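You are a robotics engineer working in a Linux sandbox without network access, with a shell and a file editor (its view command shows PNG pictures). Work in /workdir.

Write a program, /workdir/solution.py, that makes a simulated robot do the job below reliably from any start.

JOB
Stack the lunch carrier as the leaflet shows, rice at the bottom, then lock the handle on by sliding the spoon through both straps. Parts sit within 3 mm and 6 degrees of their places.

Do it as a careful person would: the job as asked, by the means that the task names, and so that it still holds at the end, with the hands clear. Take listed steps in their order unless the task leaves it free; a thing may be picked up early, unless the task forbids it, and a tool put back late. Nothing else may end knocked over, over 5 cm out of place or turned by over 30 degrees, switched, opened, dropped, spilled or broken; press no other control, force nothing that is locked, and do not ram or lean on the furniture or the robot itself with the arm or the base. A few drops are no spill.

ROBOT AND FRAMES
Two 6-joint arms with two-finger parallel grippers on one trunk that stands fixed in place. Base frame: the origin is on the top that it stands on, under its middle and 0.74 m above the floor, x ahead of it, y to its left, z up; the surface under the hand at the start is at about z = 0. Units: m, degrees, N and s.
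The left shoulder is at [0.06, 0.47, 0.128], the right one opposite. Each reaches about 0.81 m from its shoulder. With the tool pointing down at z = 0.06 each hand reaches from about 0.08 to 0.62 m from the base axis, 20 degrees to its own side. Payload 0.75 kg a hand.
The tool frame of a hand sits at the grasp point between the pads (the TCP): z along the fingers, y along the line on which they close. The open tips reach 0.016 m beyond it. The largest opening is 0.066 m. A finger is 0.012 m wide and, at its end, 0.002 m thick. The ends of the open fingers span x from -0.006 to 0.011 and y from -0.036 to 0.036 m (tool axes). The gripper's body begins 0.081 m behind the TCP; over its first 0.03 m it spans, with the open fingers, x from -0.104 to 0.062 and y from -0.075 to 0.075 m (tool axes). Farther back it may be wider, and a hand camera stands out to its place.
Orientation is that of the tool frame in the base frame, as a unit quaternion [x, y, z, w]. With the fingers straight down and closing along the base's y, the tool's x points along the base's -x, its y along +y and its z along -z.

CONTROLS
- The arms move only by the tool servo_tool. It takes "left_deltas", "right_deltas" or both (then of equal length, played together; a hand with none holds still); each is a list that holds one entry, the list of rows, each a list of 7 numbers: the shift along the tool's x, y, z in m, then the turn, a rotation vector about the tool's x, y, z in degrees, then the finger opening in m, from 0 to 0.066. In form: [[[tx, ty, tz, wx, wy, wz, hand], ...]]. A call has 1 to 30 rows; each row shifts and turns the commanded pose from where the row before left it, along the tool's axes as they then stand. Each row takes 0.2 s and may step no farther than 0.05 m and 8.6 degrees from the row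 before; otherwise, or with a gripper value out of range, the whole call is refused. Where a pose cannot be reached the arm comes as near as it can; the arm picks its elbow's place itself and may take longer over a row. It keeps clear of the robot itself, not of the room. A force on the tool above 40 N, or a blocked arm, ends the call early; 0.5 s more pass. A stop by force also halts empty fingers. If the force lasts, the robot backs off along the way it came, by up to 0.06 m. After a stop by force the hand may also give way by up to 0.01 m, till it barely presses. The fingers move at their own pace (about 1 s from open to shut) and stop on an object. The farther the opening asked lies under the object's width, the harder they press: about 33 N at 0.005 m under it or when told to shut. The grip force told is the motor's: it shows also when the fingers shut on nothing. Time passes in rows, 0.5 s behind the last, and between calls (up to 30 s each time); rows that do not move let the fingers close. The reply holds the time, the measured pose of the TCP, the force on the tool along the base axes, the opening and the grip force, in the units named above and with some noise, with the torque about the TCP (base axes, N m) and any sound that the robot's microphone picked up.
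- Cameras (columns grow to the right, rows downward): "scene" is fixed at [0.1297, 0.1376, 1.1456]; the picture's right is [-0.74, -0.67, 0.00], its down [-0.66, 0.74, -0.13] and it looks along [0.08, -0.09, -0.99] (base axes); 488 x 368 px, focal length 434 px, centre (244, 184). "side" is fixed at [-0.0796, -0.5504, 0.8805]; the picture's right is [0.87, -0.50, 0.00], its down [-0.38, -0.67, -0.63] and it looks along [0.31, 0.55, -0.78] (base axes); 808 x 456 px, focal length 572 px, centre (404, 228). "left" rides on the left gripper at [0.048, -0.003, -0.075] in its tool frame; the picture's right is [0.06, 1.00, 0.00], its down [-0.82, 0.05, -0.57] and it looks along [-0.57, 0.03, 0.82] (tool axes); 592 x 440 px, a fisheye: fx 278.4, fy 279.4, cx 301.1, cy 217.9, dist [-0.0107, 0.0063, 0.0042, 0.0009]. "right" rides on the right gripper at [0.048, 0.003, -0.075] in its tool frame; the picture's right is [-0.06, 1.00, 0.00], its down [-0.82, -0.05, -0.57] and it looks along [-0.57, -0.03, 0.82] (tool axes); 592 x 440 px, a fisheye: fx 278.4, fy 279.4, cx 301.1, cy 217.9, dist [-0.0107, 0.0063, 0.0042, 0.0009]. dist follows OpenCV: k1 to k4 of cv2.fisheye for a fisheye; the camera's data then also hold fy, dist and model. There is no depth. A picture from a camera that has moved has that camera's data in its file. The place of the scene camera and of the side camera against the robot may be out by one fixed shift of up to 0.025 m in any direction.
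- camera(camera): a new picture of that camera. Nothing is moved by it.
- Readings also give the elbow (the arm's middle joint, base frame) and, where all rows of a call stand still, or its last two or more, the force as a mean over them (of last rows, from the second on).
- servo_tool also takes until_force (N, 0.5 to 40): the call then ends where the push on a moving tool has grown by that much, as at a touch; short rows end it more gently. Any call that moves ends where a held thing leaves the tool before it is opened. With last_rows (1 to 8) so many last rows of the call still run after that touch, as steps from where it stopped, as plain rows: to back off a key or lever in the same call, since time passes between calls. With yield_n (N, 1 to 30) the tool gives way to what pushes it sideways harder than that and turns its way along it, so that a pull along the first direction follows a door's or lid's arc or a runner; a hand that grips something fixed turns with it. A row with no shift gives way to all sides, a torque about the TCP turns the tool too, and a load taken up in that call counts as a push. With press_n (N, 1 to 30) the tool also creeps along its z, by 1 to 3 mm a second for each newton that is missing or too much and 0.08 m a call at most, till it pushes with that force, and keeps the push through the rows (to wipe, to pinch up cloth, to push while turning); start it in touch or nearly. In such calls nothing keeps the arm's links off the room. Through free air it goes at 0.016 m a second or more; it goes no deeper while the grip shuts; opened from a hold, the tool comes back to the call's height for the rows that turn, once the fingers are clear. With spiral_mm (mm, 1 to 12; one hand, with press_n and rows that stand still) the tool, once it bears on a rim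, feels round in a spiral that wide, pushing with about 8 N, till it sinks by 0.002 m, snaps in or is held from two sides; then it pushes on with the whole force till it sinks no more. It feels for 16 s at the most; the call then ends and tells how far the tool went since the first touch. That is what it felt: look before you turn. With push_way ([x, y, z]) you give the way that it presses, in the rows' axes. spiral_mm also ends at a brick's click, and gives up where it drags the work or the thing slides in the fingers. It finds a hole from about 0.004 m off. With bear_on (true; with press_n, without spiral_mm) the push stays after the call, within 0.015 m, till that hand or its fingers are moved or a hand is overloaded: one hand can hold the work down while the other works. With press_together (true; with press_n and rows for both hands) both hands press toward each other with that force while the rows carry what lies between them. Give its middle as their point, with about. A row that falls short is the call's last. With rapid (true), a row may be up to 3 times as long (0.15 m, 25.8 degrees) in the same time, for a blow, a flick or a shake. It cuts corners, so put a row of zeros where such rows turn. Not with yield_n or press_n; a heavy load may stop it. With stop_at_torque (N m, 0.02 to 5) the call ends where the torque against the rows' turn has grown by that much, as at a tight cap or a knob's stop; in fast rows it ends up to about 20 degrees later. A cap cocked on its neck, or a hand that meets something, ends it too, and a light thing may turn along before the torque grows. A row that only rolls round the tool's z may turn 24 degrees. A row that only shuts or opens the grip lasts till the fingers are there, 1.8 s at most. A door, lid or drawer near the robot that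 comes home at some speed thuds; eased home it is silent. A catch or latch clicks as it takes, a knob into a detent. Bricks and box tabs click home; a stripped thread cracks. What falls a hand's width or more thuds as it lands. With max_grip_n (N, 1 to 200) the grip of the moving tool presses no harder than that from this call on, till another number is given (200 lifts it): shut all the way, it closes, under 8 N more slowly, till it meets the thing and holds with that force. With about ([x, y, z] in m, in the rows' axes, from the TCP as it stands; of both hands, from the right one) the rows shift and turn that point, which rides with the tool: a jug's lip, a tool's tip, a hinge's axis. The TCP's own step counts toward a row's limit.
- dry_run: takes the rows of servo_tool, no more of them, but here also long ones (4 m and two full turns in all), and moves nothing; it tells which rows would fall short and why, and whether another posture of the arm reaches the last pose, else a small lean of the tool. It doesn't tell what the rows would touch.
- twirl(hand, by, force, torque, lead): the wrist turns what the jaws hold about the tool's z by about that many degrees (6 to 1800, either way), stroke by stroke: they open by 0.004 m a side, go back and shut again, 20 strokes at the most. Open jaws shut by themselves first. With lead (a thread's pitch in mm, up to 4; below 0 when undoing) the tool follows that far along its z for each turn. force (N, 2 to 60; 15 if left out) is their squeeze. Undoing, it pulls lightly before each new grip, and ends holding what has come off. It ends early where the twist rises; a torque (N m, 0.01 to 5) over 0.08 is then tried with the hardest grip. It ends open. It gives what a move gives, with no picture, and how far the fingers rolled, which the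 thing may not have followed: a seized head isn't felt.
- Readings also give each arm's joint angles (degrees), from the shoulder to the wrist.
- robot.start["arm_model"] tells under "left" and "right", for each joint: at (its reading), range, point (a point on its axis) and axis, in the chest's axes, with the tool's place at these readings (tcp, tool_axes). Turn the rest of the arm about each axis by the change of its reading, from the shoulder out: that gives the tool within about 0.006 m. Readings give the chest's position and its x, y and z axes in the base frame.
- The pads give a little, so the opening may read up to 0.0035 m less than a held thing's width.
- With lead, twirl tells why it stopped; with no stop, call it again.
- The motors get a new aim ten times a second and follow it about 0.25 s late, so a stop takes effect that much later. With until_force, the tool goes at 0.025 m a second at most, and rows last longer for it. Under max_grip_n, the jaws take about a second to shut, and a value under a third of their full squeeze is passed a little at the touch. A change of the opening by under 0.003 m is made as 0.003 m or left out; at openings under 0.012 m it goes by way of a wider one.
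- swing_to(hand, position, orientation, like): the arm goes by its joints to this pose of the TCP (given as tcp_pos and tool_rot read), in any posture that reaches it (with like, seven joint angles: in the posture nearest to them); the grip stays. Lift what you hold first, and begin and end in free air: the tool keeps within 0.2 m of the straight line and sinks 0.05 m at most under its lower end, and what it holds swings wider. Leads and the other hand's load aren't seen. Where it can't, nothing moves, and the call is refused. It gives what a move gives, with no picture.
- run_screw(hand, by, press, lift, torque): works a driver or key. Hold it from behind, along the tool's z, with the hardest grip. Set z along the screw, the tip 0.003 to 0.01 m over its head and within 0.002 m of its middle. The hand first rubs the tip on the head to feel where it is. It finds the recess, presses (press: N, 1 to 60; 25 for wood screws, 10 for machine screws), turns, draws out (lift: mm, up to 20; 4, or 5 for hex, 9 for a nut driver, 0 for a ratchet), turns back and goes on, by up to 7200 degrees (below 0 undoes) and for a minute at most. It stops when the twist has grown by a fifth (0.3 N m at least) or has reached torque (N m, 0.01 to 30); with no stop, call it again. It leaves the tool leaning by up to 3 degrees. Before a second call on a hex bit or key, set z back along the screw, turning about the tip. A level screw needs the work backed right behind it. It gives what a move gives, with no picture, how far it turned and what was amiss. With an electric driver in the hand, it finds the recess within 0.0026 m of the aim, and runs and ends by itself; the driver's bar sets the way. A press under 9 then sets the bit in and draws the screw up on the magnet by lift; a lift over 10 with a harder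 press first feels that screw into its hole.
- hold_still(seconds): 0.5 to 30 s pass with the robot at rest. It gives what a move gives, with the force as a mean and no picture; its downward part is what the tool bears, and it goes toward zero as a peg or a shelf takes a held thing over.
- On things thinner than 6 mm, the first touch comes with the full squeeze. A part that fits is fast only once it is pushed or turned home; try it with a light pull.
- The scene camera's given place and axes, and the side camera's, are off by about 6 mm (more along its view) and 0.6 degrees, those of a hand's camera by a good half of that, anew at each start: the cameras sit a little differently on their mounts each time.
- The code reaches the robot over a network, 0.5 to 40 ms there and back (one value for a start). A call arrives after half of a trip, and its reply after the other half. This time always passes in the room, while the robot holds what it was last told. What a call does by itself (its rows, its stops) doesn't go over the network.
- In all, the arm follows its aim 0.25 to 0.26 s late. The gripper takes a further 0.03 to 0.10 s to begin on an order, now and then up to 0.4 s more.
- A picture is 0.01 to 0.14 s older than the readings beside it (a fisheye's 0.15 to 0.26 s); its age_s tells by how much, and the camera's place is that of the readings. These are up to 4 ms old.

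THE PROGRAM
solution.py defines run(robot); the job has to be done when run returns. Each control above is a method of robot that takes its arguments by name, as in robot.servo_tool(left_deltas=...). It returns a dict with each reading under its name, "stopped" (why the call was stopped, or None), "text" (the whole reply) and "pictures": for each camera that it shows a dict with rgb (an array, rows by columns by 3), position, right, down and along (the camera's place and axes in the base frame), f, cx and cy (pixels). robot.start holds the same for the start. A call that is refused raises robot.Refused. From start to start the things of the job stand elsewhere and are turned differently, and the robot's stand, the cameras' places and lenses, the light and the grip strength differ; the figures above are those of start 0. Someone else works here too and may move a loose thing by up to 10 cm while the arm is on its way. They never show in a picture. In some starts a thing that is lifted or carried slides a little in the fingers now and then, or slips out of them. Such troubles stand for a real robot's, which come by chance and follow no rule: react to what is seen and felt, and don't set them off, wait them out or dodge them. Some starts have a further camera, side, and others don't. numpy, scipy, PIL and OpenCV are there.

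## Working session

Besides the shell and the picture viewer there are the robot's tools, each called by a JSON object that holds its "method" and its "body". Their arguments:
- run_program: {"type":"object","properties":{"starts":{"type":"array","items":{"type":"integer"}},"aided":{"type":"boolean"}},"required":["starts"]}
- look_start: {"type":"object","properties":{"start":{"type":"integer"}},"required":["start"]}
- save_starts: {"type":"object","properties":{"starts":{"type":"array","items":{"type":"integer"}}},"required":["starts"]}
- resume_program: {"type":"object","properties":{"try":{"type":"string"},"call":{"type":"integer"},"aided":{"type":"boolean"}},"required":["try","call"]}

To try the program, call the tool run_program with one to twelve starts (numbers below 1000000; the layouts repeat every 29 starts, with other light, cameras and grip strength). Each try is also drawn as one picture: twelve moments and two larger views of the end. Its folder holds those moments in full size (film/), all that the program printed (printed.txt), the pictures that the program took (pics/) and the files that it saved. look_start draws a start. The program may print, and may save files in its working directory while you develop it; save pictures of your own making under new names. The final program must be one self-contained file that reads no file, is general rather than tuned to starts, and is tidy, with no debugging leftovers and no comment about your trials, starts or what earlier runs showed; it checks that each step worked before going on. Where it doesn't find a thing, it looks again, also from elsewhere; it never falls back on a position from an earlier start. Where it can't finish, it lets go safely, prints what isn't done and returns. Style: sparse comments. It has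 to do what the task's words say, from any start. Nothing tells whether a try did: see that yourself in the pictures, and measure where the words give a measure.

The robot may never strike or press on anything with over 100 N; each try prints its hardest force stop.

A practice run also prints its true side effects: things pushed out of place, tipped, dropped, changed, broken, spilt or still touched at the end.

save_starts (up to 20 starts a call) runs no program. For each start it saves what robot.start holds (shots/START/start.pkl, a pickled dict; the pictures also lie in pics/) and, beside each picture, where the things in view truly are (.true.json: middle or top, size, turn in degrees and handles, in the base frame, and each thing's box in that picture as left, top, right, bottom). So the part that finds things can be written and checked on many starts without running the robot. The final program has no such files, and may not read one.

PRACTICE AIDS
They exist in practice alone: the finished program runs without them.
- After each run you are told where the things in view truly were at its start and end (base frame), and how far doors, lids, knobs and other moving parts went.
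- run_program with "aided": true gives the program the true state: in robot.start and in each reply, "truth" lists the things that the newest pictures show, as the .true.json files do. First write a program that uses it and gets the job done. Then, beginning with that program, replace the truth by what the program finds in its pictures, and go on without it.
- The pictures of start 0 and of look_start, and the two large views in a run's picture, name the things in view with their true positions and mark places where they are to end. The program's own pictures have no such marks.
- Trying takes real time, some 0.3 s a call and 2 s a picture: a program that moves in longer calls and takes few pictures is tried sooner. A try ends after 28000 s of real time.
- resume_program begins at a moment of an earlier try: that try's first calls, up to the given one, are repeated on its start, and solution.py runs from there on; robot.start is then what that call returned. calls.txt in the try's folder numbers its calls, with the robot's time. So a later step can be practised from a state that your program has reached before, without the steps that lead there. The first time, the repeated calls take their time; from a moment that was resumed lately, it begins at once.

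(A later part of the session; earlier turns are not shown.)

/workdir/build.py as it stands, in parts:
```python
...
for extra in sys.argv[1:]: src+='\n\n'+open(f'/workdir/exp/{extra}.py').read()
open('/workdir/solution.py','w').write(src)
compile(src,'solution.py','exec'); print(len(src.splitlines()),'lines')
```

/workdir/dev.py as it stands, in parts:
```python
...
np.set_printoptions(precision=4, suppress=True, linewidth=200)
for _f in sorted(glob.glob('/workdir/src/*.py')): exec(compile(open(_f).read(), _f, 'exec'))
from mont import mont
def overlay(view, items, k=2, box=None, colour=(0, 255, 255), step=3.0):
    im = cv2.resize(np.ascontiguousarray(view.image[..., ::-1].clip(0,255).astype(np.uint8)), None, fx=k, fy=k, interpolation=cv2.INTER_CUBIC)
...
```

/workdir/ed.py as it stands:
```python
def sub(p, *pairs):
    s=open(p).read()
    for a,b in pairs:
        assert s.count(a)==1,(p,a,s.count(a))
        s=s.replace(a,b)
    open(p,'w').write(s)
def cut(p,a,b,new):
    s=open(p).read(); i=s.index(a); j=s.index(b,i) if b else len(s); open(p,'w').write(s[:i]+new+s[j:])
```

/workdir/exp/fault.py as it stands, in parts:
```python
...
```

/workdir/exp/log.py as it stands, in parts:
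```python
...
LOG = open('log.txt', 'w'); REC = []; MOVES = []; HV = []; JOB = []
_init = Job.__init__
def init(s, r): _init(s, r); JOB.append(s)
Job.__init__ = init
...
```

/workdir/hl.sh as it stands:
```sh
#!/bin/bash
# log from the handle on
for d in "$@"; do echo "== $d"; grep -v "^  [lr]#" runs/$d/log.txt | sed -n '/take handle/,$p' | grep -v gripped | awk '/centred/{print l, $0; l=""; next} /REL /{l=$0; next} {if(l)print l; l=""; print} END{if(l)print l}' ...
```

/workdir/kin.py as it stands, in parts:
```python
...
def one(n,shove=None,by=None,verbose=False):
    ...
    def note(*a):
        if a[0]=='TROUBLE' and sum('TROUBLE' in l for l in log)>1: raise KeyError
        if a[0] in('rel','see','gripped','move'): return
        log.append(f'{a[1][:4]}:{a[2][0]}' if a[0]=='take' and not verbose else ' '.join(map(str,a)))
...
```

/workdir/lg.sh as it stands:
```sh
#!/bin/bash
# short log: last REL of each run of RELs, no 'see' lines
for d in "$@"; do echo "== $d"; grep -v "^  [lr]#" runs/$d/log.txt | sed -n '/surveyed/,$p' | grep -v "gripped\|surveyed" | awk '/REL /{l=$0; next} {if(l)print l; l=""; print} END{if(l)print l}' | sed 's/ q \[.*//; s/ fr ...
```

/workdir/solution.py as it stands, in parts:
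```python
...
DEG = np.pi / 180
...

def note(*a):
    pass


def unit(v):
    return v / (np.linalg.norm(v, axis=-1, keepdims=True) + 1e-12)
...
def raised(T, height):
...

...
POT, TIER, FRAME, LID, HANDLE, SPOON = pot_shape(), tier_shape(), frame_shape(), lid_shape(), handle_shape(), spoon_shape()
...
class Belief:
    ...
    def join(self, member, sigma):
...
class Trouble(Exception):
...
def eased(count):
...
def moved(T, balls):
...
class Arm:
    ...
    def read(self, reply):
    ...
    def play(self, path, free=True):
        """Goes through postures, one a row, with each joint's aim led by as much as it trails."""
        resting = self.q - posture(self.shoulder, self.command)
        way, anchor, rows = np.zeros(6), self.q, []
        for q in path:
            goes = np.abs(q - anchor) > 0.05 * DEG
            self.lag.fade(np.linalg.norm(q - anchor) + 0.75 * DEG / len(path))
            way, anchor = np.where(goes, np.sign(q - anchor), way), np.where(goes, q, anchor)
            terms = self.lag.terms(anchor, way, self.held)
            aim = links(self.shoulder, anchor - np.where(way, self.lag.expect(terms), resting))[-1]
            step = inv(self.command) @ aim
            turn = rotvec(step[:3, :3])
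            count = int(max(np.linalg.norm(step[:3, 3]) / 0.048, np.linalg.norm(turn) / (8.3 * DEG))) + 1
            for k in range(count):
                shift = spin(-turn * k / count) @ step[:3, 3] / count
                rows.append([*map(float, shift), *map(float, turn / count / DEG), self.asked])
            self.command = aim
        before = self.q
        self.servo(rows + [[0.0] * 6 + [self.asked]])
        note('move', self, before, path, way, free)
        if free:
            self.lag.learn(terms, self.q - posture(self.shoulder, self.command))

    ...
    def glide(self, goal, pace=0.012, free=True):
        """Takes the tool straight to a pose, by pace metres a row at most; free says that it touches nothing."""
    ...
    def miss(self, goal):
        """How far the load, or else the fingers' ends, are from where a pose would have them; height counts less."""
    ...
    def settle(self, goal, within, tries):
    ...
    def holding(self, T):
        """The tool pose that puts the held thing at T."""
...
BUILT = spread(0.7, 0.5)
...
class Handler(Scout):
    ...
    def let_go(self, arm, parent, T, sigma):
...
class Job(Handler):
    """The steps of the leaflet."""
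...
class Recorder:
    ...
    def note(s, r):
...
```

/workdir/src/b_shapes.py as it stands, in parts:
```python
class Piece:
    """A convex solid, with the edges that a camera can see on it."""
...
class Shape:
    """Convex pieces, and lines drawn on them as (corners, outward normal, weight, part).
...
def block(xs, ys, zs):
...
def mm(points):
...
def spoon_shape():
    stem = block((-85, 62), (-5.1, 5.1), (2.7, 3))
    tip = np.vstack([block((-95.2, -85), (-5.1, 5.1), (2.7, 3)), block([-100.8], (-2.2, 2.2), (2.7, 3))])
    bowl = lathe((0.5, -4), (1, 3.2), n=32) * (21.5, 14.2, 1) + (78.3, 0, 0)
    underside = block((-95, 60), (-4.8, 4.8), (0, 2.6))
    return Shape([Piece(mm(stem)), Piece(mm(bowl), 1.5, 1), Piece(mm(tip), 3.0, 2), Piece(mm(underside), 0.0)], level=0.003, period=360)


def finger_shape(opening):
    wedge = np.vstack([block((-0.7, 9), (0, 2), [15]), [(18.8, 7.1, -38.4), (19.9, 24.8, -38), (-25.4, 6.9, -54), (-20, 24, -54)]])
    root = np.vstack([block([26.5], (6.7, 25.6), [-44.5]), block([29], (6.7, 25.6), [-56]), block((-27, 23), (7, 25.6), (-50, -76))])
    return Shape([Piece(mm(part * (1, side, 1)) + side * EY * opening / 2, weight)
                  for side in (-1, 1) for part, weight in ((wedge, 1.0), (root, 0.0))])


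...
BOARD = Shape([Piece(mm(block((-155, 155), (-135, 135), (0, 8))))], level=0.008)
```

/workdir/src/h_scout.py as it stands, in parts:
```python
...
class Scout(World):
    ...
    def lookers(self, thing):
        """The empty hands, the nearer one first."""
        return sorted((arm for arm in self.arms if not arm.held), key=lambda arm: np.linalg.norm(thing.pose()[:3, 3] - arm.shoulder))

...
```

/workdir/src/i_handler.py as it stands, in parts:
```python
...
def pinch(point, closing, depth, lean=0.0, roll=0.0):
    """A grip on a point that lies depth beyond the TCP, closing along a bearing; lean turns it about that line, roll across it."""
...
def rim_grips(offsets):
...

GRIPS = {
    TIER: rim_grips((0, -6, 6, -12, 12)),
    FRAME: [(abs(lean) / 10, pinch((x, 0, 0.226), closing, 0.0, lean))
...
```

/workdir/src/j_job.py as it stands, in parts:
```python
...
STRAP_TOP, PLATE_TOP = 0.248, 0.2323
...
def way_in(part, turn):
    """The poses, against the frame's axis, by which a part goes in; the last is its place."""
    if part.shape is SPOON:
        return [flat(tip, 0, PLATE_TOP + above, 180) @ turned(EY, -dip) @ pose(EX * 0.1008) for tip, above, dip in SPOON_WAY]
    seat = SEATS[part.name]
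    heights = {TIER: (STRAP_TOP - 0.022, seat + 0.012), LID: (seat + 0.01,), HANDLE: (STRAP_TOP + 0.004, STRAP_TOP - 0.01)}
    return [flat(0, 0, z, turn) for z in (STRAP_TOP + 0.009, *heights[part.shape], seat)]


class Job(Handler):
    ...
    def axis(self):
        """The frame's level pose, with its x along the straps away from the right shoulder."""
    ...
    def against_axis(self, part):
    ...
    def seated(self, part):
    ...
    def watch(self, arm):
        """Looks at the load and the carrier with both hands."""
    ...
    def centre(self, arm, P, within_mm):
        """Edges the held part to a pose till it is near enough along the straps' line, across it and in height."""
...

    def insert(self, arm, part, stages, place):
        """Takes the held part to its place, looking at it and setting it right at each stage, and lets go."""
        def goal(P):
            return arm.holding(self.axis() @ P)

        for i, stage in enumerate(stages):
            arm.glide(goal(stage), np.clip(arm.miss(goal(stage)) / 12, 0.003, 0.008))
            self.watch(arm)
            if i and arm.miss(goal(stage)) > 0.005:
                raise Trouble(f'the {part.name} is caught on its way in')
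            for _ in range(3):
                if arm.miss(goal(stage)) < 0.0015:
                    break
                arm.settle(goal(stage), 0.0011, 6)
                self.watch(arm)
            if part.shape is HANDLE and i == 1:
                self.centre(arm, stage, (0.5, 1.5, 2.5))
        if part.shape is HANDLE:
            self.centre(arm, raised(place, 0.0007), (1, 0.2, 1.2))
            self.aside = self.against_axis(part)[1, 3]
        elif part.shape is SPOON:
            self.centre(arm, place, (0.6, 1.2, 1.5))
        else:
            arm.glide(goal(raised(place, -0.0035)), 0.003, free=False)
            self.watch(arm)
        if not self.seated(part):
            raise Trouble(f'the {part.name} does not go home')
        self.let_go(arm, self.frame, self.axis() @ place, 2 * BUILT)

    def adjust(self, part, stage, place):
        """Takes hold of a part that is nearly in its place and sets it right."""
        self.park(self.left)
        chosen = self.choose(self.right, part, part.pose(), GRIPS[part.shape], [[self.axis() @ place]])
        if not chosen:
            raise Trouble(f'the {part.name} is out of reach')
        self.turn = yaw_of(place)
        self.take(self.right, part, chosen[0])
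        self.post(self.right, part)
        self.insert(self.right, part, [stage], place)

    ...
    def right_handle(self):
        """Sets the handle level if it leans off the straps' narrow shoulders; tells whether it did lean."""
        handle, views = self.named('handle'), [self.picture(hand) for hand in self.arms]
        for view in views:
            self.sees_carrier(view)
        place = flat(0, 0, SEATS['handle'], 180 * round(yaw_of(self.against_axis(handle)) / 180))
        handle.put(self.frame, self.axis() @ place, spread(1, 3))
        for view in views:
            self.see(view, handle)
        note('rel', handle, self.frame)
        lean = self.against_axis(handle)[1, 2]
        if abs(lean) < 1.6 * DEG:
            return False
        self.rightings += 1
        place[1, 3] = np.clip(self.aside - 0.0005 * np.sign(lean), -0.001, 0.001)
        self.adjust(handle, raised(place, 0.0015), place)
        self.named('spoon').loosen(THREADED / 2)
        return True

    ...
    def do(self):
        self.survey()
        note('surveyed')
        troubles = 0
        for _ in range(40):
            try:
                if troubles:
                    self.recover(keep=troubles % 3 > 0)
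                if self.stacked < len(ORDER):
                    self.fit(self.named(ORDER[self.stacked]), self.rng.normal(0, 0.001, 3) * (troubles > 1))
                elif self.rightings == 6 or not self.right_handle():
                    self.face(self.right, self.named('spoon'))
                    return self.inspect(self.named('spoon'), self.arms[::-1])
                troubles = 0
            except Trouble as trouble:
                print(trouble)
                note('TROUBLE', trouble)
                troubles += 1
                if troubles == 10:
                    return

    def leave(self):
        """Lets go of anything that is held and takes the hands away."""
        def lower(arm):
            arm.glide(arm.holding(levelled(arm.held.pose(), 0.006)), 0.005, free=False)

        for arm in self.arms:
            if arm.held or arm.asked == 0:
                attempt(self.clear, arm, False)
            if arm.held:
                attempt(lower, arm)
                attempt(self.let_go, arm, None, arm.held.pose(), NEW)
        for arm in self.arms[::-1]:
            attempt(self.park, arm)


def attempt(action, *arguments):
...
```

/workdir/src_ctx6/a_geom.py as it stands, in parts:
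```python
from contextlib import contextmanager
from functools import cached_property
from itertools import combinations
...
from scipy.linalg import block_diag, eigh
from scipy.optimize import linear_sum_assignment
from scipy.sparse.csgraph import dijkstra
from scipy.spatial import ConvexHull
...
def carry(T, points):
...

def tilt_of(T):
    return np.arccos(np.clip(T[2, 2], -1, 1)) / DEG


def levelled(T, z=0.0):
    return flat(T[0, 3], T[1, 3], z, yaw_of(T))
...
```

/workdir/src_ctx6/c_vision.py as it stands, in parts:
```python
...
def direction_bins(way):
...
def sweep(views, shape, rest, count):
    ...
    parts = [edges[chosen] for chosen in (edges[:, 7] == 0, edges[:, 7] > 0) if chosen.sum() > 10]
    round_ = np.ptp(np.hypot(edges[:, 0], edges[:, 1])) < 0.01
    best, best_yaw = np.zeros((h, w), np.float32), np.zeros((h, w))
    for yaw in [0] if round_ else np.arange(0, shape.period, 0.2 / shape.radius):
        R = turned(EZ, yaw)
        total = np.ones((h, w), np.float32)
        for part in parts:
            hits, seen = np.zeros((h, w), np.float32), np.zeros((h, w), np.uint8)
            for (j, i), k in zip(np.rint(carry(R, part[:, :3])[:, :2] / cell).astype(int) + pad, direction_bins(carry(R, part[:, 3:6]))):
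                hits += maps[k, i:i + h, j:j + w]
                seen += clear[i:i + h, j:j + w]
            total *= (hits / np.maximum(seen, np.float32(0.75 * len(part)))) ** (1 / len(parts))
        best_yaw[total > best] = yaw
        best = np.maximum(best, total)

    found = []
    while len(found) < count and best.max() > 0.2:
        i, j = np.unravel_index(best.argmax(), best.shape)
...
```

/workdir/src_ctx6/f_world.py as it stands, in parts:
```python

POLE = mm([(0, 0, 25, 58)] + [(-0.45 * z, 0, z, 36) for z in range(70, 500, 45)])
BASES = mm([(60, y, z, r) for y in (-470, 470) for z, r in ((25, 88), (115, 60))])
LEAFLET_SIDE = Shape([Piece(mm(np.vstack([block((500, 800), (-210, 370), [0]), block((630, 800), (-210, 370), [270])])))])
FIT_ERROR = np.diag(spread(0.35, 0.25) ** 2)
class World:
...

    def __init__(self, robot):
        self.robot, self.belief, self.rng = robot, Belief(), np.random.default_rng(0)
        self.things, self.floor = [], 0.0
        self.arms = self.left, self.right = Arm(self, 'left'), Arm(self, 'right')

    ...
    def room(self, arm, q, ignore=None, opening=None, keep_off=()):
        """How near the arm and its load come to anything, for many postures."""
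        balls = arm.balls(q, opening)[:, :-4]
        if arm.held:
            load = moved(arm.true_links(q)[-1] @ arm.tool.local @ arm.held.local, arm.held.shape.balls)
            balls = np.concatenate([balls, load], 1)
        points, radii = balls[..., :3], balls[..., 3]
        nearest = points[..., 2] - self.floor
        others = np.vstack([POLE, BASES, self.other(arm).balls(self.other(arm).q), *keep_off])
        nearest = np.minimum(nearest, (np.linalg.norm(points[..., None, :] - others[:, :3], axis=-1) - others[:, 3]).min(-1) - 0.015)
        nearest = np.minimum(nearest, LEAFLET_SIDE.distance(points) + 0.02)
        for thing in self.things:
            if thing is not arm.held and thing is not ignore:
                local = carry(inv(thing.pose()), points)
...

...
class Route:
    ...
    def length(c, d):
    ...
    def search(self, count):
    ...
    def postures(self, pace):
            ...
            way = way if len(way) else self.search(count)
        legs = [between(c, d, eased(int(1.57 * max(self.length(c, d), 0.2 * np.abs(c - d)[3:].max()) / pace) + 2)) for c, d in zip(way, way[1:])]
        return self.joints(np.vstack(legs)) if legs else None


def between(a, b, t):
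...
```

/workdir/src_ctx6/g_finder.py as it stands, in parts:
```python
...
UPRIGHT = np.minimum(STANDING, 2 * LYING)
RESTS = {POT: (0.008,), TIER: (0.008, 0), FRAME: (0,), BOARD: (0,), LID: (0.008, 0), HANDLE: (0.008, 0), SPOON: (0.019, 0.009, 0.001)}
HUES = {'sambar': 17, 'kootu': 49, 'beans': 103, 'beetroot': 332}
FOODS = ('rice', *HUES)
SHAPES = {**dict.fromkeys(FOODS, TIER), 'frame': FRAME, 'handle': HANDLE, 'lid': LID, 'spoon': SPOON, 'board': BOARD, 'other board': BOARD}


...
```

```bash
cd /workdir && ./lg.sh 020_start103 | sed 's/\[ */[/g; s/  */ /g' | cut -c1-130; ./hl.sh 020_start102 | sed 's/\[ */[/g; s/  */ /g' | tail -16
```

```text
== 020_start103
[23 65s] take frame left
[36 89s] FAULT frame 0.008
[36 89s] TROUBLE test drop
[53 114s] take frame left
[74 155s] take rice left
[80 169s] TROUBLE the rice is not where it was
[92 192s] search rice [0.62,0.61,0.2]
[93 198s] take rice left
[126 254s] REL rice est [-3.8,0.2,46.9] y-0.1 t0.7 true [-4.4,0.7,47.0] y0 t1
[126 254s] TROUBLE the rice is caught on its way in
[149 312s] search rice [0.6,0.6,0.4]
[150 322s] take rice left
[191 394s] REL rice est [0.5,-0.1,26.4] y-0.1 t0.5 true [0.0,0.0,27.0] y0 t0
[193 403s] take sambar left
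[235 471s] REL sambar est [-0.5,0.7,65.8] y-0.0 t0.7 true [-0.3,1.0,67.0] y0 t0
[237 479s] take kootu left
[279 552s] REL kootu est [1.0,0.3,106.7] y0.2 t0.6 true [0.0,0.0,107.0] y0 t0
[281 560s] take beans left
[322 633s] REL beans est [0.6,-0.6,145.7] y-0.0 t0.5 true [0.3,-1.0,147.0] y0 t0
[324 640s] take beetroot left
[365 709s] REL beetroot est [0.4,0.6,185.5] y-0.1 t0.3 true [0.0,0.0,187.0] y0 t0
[367 717s] take lid right
[378 736s] FAULT lid 0.042
[378 736s] TROUBLE test drop
[391 756s] search lid [0.5,0.49,0.3]
[392 760s] take lid right
[438 821s] REL lid est [-1.4,0.9,216.6] y-74.9 t0.7 true [0.0,0.0,216.0] y-58 t0
[439 826s] take handle right
[453 854s] FAULT handle 0.037
[453 854s] TROUBLE test drop
[465 872s] search handle [0.75,0.75,0.56]
[466 877s] take handle right
[493 914s] REL handle est [0.1,-0.6,281.0] y-0.1 t0.3 true [1.5,-1.6,281.0] y0 t0
[493 914s] centred 0 [0. 0. 252.] [0.2 -0.7 -0.2]
[504 924s] REL handle est [0.5,0.1,259.5] y0.2 t0.3 true [1.2,-0.7,259.0] y0 t0
[504 924s] centred 2 [0. 0. 229.7] [0.7 0.1 0.6]
[508 928s] REL handle est [0.3,-2.1,257.5] y-0.3 t3.4 true [0.9,-2.9,257.0] y0 t4
[509 933s] take spoon right
[523 956s] FAULT spoon 0.025
[523 956s] TROUBLE test drop
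[536 977s] search spoon [0.67,0.65,0.55]
[537 986s] take spoon right
[550 1009s] STOP stopped in row 8 (right hand): the held thing left the tool; the commanded pose is now the measured one
[550 1009s] TROUBLE the right arm stopped in row 8 (right hand): the held thing left the tool; the commanded pose is now the measu
[562 1028s] search spoon [0.64,0.61,0.61]
[563 1039s] take spoon right
[598 1093s] REL spoon est [-180.1,10.8,257.1] y9.2 t3.8 true [-184.5,-2.0,225.0] y0 t12
[598 1093s] TROUBLE the spoon is caught on its way in
[618 1129s] search spoon [0.62,0.62,0.61]
[619 1140s] take spoon right
[694 1224s] REL spoon est [-23.0,-0.4,232.5] y-0.1 t0.2 true [-21.5,-1.4,231.0] y0 t0
[694 1224s] centred 4 [-23.4 0. 232.3] [0.4 -0.4 0.2]
[700 1227s] REL handle est [0.5,-1.9,257.5] y-0.0 t3.5 true [0.9,-2.9,257.0] y0 t3
[701 1233s] take handle right
[721 1262s] REL handle est [0.3,0.5,258.6] y0.2 t0.7 true [1.2,-0.7,259.0] y0 t1
[721 1262s] centred 0 [0. 0.6 229.7] [0.7 0. -0.4]
[725 1266s] REL handle est [0.4,-1.5,257.8] y0.3 t3.4 true [0.6,-1.9,258.0] y1 t4
[726 1272s] take handle right
[754 1313s] REL handle est [0.3,1.0,258.9] y0.1 t0.9 true [0.0,0.0,259.0] y0 t1
[754 1313s] centred 0 [0. 1. 229.7] [0.8 0.1 -0. ]
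[758 1317s] REL handle est [0.2,2.6,257.8] y-0.3 t3.8 true [0.4,2.2,258.0] y0 t4
[760 1326s] take handle right
[786 1361s] REL handle est [0.0,0.7,258.2] y-0.3 t0.2 true [0.0,0.0,258.0] y0 t0
[786 1361s] centred 1 [0. 0.6 229.7] [0.1 0.1 -0.8]
[790 1365s] REL handle est [-0.6,2.6,257.8] y-0.3 t4.0 true [-0.6,1.9,258.0] y0 t4
[791 1369s] take handle right
[814 1403s] REL handle est [0.5,0.1,258.1] y0.1 t0.1 true [1.0,0.3,259.0] y0 t1
[814 1403s] centred 5 [0. 0.2 229.7] [0.5 -0.1 -0.9]
[822 1411s] REL spoon est [-22.4,0.2,231.3] y0.5 t0.4 true [-21.8,-0.4,231.0] y0 t0
[824 1420s] end real 1559 cpu 213
[486 856s] TROUBLE test drop
[498 877s] search spoon [0.71,0.64,0.57]
[499 886s] take spoon right
[559 961s] spoon est [-23.1,1.1,232.7] y0.0 t0.1 true [-23.2,1.0,232.0] y0 t0 C 1 [-23.4 0. 232.3] [0.3 1.1 0.4]
[565 966s] handle est [-1.1,1.8,257.4] y0.0 t3.1 true [-1.7,1.5,257.0] y0 t3
[567 977s] take handle right
[587 1004s] handle est [0.2,-0.5,258.3] y-0.3 t0.1 true [0.0,0.0,259.0] y-1 t0 C 3 [0. -0.3 229.7] [0.2 -0.1 -0.7]
[591 1007s] handle est [-0.2,1.3,258.1] y-0.4 t3.3 true [-0.8,1.8,258.0] y-1 t4
[592 1011s] take handle right
[619 1049s] handle est [-0.6,-1.0,258.2] y-0.3 t0.5 true [-1.8,-0.8,258.0] y-1 t1 C 8 [0. -1. 229.7] [-0.7 -0.2 -0.8]
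[627 1056s] spoon est [-20.6,0.8,232.8] y-0.4 t0.4 true [-20.6,-0.1,231.0] y-1 t0
[627 1056s] TROUBLE the spoon does not sit in its place
[632 1066s] take spoon right
[649 1088s] spoon est [-23.3,-0.6,231.7] y0.0 t0.2 true [-23.8,-0.3,231.0] y-1 t0 C 0 [-23.4 0. 232.3] [0.1 -0.6 -0.7]
[659 1099s] spoon est [-23.5,-0.5,231.6] y-0.1 t0.1 true [-23.8,-0.3,231.0] y-1 t0
[661 1108s] end real 1225 cpu 171
```

```bash
cd /workdir && sed -n '/^\[123 /,/^\[149 /p' runs/020_start103/log.txt | cut -c1-120 | head -30; echo ...; sed -n '/^\[563 /,/^\[618 /p' runs/020_start103/log.txt | grep -v " frame s\| handle s" | cut -c1-130
```

```text
...
[563 1039s] take spoon right q [ 39.  18. 107.  -7.  56. -46.]
  r#565 spoon s0.80 e168 u7 d3.0/1.0
  r#568 spoon s0.77 e195 u1 d0.8/0.2
[572 1053s] gripped 0.0283
  r#574 spoon s0.83 e154 u8 d16.1/11.3
  r#580 spoon s0.79 e130 u8 d15.8/11.5 JUMP
  l#580 spoon s0.41 e45 u7 d3.2/0.1
[580 1067s] REL spoon est [-205.9,1.3,220.6] y0.2 t12.3 true [-203.1,0.7,217.0] y0 t12 frame t0 err[1.0,2.0]
  r#586 spoon s0.76 e103 u9 d16.3/12.1 JUMP
  l#586 spoon s0.37 e56 u3 d2.1/0.1
[586 1075s] REL spoon est [-203.9,-0.6,223.7] y-0.0 t11.9 true [-200.6,-0.7,222.0] y0 t12 frame t0 err[1.0,2.0]
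  r#590 spoon s0.51 e116 u9 d17.0/12.0 JUMP
  l#590 spoon s0.54 e57 u2 d1.5/0.3
[590 1080s] REL spoon est [-201.7,-0.7,223.5] y-0.3 t11.8 true [-200.6,-0.7,223.0] y0 t12 frame t0 err[1.0,2.0]
  r#595 spoon s0.39 e57 u8 d14.9/11.4 JUMP
  l#595 spoon s0.49 e54 u2 d3.4/2.0
[595 1087s] REL spoon est [-202.8,0.3,224.2] y0.4 t12.7 true [-203.7,-0.6,223.0] y0 t13 frame t0 err[1.0,2.0]
  r#598 spoon s0.22 e85 u25 d3.1/0.4
  r#598 spoon s0.34 e96 u3 d21.2/9.9 JUMP
  l#598 spoon s0.17 e101 u1 d0.5/0.2
[598 1093s] REL spoon est [-180.1,10.8,257.1] y9.2 t3.8 true [-184.5,-2.0,225.0] y0 t12 frame t0 err[1.0,2.0]
[598 1093s] TROUBLE the spoon is caught on its way in
  r#603 spoon s0.38 e98 u16 d18.6/5.6 JUMP
  r#608 spoon s0.42 e77 u6 d9.1/1.4
[618 1129s] search spoon [0.62,0.62,0.61]
```

```bash
cd /workdir && grep -n -B14 -A12 "rice is caught" runs/020_start103/log.txt | cut -c1-130; grep -c . runs/020_start103/calls.txt; sed -n '120,140p' runs/020_start103/calls.txt | cut -c1-100
```

```text
167-  r#119 frame s0.49 e468 u2 d0.2/0.3
168-  r#119 rice s0.48 e141 u2 d0.8/0.4
169-  l#119 frame s0.57 e165 u0 d0.4/0.1
170-[119 241s] REL rice est [-1.7,0.9,251.6] y0.0 t0.5 true [-1.3,0.6,252.0] y0 t0 frame t0 err[1.0,3.0]
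171-  l#122 rice s0.61 e390 u0 d0.3/0.1
172-  r#122 frame s0.50 e462 u2 d0.2/0.3
173-  r#122 rice s0.46 e142 u1 d0.6/0.3
174-  l#122 frame s0.59 e165 u1 d0.4/0.1
175-[122 243s] REL rice est [-1.8,0.9,250.2] y-0.0 t0.4 true [-1.3,0.6,251.0] y0 t0 frame t0 err[1.0,3.0]
176-  l#126 rice s0.65 e376 u1 d0.4/0.4
177-  r#126 frame s0.46 e421 u1 d0.2/0.1
178-  r#126 rice s0.40 e198 u3 d1.4/0.6
179-  l#126 frame s0.47 e219 u1 d0.9/0.3
180-[126 254s] REL rice est [-3.8,0.2,46.9] y-0.1 t0.7 true [-4.4,0.7,47.0] y0 t1 frame t0 err[1.0,3.0]
181:[126 254s] TROUBLE the rice is caught on its way in
182-  l#133 rice s0.66 e438 u6 d6.2/9.6 JUMP
183-  l#139 rice s0.65 e404 u0 d0.4/0.2
184-  l#143 frame s0.58 e537 u20 d2.4/0.9
185-[149 312s] search rice [0.6,0.6,0.4]
186-  l#149 rice s0.68 e225 u0 d0.1/0.2
187-  l#149 rice s0.57 e254 u3 d2.4/2.5
188-  l#149 rice s0.62 e215 u3 d1.5/1.5
189-[150 322s] take rice left q [-38.  31.  79.   2.  70.  48.]
190-  l#153 rice s0.72 e323 u8 d1.5/1.8
191-  l#156 rice s0.72 e355 u4 d0.2/0.9
192-[159 341s] gripped 0.0034
193-  l#161 rice s0.65 e368 u0 d0.9/1.0
828
120 241.2 s camera
121 242.9 s servo_tool
122 242.9 s camera
123 243.0 s camera
124 250.3 s servo_tool
125 253.9 s servo_tool
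126 253.9 s camera
127 253.9 s camera
128 255.6 s servo_tool
129 262.2 s servo_tool
130 268.7 s servo_tool
131 270.0 s servo_tool
132 277.3 s servo_tool
133 281.6 s servo_tool
134 281.6 s camera
135 283.9 s servo_tool
136 285.0 s servo_tool
137 286.8 s servo_tool
138 288.5 s servo_tool
139 290.4 s servo_tool
140 290.4 s camera
```

```bash
cd /workdir && cat > /tmp/e3.py <<'EOF'
import sys; sys.path.insert(0,'/workdir')
from ed import *
cut('src/j_job.py','    def insert(','    def adjust(','''    def line_up(self, arm, stage, inside):
        """Takes the held part to a stage on its way in, looks at it and sets it right."""
        def goal():
            return arm.holding(self.axis() @ stage)

        arm.glide(goal(), np.clip(arm.miss(goal()) / 12, 0.003, 0.008))
        self.watch(arm)
        if inside and arm.miss(goal()) > 0.005:
            raise Trouble(f'the {arm.held.name} is caught on its way in')
        for _ in range(3):
            if arm.miss(goal()) < 0.0015:
                return
            arm.settle(goal(), 0.0011, 6)
            self.watch(arm)
        if arm.miss(goal()) > 0.005:
            raise Trouble(f'the {arm.held.name} does not line up')

    def insert(self, arm, part, stages, place):
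        """Takes the held part by stages to its place, and lets go once it is seen there."""
        for i, stage in enumerate(stages):
            self.line_up(arm, stage, i > 0)
            if part.shape is HANDLE and i == 1:
                self.centre(arm, stage, (0.5, 1.5, 2.5))
        if part.shape is HANDLE:
            self.centre(arm, raised(place, 0.0007), (1, 0.2, 1.2))
            self.aside = self.against_axis(part)[1, 3]
        elif part.shape is SPOON:
            self.centre(arm, place, (0.6, 1.2, 1.5))
        else:
            arm.glide(arm.holding(self.axis() @ raised(place, -0.0035)), 0.003, free=False)
            self.watch(arm)
        if not self.seated(part):
            raise Trouble(f'the {part.name} does not go home')
        self.let_go(arm, self.frame, self.axis() @ place, 2 * BUILT)

''')
sub('src/j_job.py',
("""    heights = {TIER: (STRAP_TOP - 0.022, seat + 0.012), LID: (seat + 0.01,), HANDLE: (STRAP_TOP + 0.004, STRAP_TOP - 0.01)}
""","""    heights = {TIER: np.linspace(STRAP_TOP - 0.022, seat + 0.012, 3 if seat < 0.06 else 2),
               LID: (seat + 0.01,), HANDLE: (STRAP_TOP + 0.004, STRAP_TOP - 0.01)}
"""),
("""        if abs(lean) < 1.6 * DEG:
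            return False
        self.rightings += 1
""","""        if abs(lean) < 1.6 * DEG:
            return False
        if self.rightings == 6:
            print(f'the handle still leans by {abs(lean) / DEG:.0f} degrees')
            return False
        self.rightings += 1
"""),
("tells whether it did lean.","tells whether it was moved."),
("elif self.rightings == 6 or not self.right_handle():","elif not self.right_handle():"),
("""        for arm in self.arms[::-1]:
            attempt(self.park, arm)
""","""        if self.frame:
            attempt(self.park, self.right)
            attempt(self.park, self.left)
"""))
sub('src/f_world.py',("LEAFLET_SIDE = Shape","FAR_SIDE = Shape"),("LEAFLET_SIDE.distance","FAR_SIDE.distance"))
EOF
python /tmp/e3.py
cat > final.py <<'EOF'
import glob, re, ast
src=''.join(open(f).read() for f in sorted(glob.glob('/workdir/src/*.py')))
src=src.replace('def note(*a):\n    pass\n\n\n','').replace('        before = self.q\n','')
src=re.sub(r'^ +note\(.*\)\n','',src,flags=re.M)
assert not re.search(r'\bnote\(',src)
compile(src,'solution.py','exec'); open('/workdir/solution.py','w').write(src)
tree=ast.parse(src); names=[n.name for n in ast.walk(tree) if isinstance(n,(ast.FunctionDef,ast.ClassDef))]
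names+=[n.id for n in ast.walk(tree) if isinstance(n,ast.Name) and isinstance(n.ctx,ast.Store)]+[n.attr for n in ast.walk(tree) if isinstance(n,ast.Attribute) and isinstance(n.ctx,ast.Store)]
names+=[a.asname or a.name for n in ast.walk(tree) if isinstance(n,(ast.Import,ast.ImportFrom)) for a in n.names]
loads={n.id for n in ast.walk(tree) if isinstance(n,ast.Name) and isinstance(n.ctx,ast.Load)}|{n.attr for n in ast.walk(tree) if isinstance(n,ast.Attribute) and isinstance(n.ctx,ast.Load)}
print(len(src.splitlines()),'lines; unused:',sorted(set(names)-loads-{'_','__init__'}))
for i,l in enumerate(src.splitlines(),1):
    if len(l)>132: print(i,len(l),l.strip()[:60])
EOF
python final.py
```

```text
1717 lines; unused: ['linear_sum_assignment', 'run', 'tilt_of']
252 136 return Shape([Piece(mm(stem)), Piece(mm(bowl), 1.5, 1), Piec
257 133 root = np.vstack([block([26.5], (6.7, 25.6), [-44.5]), block
490 137 for (j, i), k in zip(np.rint(carry(R, part[:, :3])[:, :2] / 
911 133 nearest = np.minimum(nearest, (np.linalg.norm(points[..., No
993 145 legs = [between(c, d, eased(int(1.57 * max(self.length(c, d)
1014 134 RESTS = {POT: (0.008,), TIER: (0.008, 0), FRAME: (0,), BOARD
1017 139 SHAPES = {**dict.fromkeys(FOODS, TIER), 'frame': FRAME, 'han
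1182 133 return sorted((arm for arm in self.arms if not arm.held), ke
1215 134 return [(abs(offset) / 10 + abs(lean) / 6, pinch(0.0528 * he
1319 133 return grips(arm, arm.held) and any(self.see(view, arm.held,
```

```bash
cd /workdir && cat > /tmp/e4.py <<'EOF'
import sys; sys.path.insert(0,'/workdir')
from ed import *
sub('src/a_geom.py',("from scipy.optimize import linear_sum_assignment\n",""),
("def tilt_of(T):\n    return np.arccos(np.clip(T[2, 2], -1, 1)) / DEG\n\n\n",""),
("from contextlib import contextmanager\n",'''"""Stacks the lunch carrier and locks its handle on with the spoon.

Shapes are fitted to the edges in the hand cameras' pictures; one hand carries each part in while the other watches.
"""
from contextlib import contextmanager
'''))
sub('src/b_shapes.py',
("""    return Shape([Piece(mm(stem)), Piece(mm(bowl), 1.5, 1), Piece(mm(tip), 3.0, 2), Piece(mm(underside), 0.0)], level=0.003, period=360)""",
"""    pieces = [Piece(mm(stem)), Piece(mm(bowl), 1.5, 1), Piece(mm(tip), 3.0, 2), Piece(mm(underside), 0.0)]
    return Shape(pieces, level=0.003, period=360)"""),
("""block([29], (6.7, 25.6), [-56]), block((-27, 23)""","""block([29], (6.7, 25.6), [-56]),
                      block((-27, 23)"""))
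sub('src/c_vision.py',
("""            for (j, i), k in zip(np.rint(carry(R, part[:, :3])[:, :2] / cell).astype(int) + pad, direction_bins(carry(R, part[:, 3:6]))):
""","""            offsets = np.rint(carry(R, part[:, :3])[:, :2] / cell).astype(int) + pad
            for (j, i), k in zip(offsets, direction_bins(carry(R, part[:, 3:6]))):
"""))
sub('src/f_world.py',
("POLE = mm(","# Kept clear of: the robot's own pole and arm bases, and the table's far side.\nPOLE = mm("),
("""        nearest = np.minimum(nearest, (np.linalg.norm(points[..., None, :] - others[:, :3], axis=-1) - others[:, 3]).min(-1) - 0.015)
""","""        apart = np.linalg.norm(points[..., None, :] - others[:, :3], axis=-1) - others[:, 3]
        nearest = np.minimum(nearest, apart.min(-1) - 0.015)
"""),
("""        legs = [between(c, d, eased(int(1.57 * max(self.length(c, d), 0.2 * np.abs(c - d)[3:].max()) / pace) + 2)) for c, d in zip(way, way[1:])]
""","""        legs = [between(c, d, eased(int(1.57 * max(self.length(c, d), 0.2 * np.abs(c - d)[3:].max()) / pace) + 2))
                for c, d in zip(way, way[1:])]
"""))
sub('src/g_finder.py',
("""BOARD: (0,), LID: (0.008, 0)""","""BOARD: (0,),
         LID: (0.008, 0)"""),
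("""'spoon': SPOON, 'board': BOARD""","""'spoon': SPOON,
          'board': BOARD"""))
sub('src/h_scout.py',
("""        return sorted((arm for arm in self.arms if not arm.held), key=lambda""","""        empty = [arm for arm in self.arms if not arm.held]
        return sorted(empty, key=lambda"""))
sub('src/i_handler.py',
("""    return [(abs(offset) / 10 + abs(lean) / 6, pinch(0.0528""","""    return [(abs(offset) / 10 + abs(lean) / 6,
             pinch(0.0528"""),
("GRIPS = {\n    TIER: rim_grips((0, -6","# For each shape, the grips to choose from as (cost, tool pose in the shape's frame).\nGRIPS = {\n    TIER: rim_grips((0, -6"))
T="def tilt_of(T): return np.arccos(np.clip(T[2, 2], -1, 1)) / DEG\n"
sub('exp/log.py',("_init = Job.__init__\n",T+"_init = Job.__init__\n"))
sub('dev.py',("from mont import mont\n","from mont import mont\n"+T))
EOF
python /tmp/e4.py && export OMP_NUM_THREADS=1 OPENBLAS_NUM_THREADS=1 && sed -i "s/('rel','see','gripped','move')/('rel','see','gripped','move','centred')/" kin.py && ./kall.sh | awk '{print $1,$2}' | tr '\n' ' '; python final.py; grep -n "#" solution.py; cp solution.py final_v1.py
```

```text
0 ok 1 ok 2 ok 3 ok 4 ok 5 ok 6 ok 7 ok 8 ok 9 ok 10 ok 11 ok 12 ok 13 ok 14 ok 15 ok 16 ok 17 ok 18 ok 19 ok 20 ok 21 ok 22 ok 23 ok 24 ok 25 ok 26 ok 27 ok 28 ok 1727 lines; unused: ['run']
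1329 133 return grips(arm, arm.held) and any(self.see(view, arm.held,
577:            # It lies level and keeps its roll between flat pads, which pictures tell poorly.
824:# Kept clear of: the robot's own pole and arm bases, and the table's far side.
1228:# For each shape, the grips to choose from as (cost, tool pose in the shape's frame).
1357:# The spoon's tip along the straps' line and above the handle's plate, and its dip in degrees.
```

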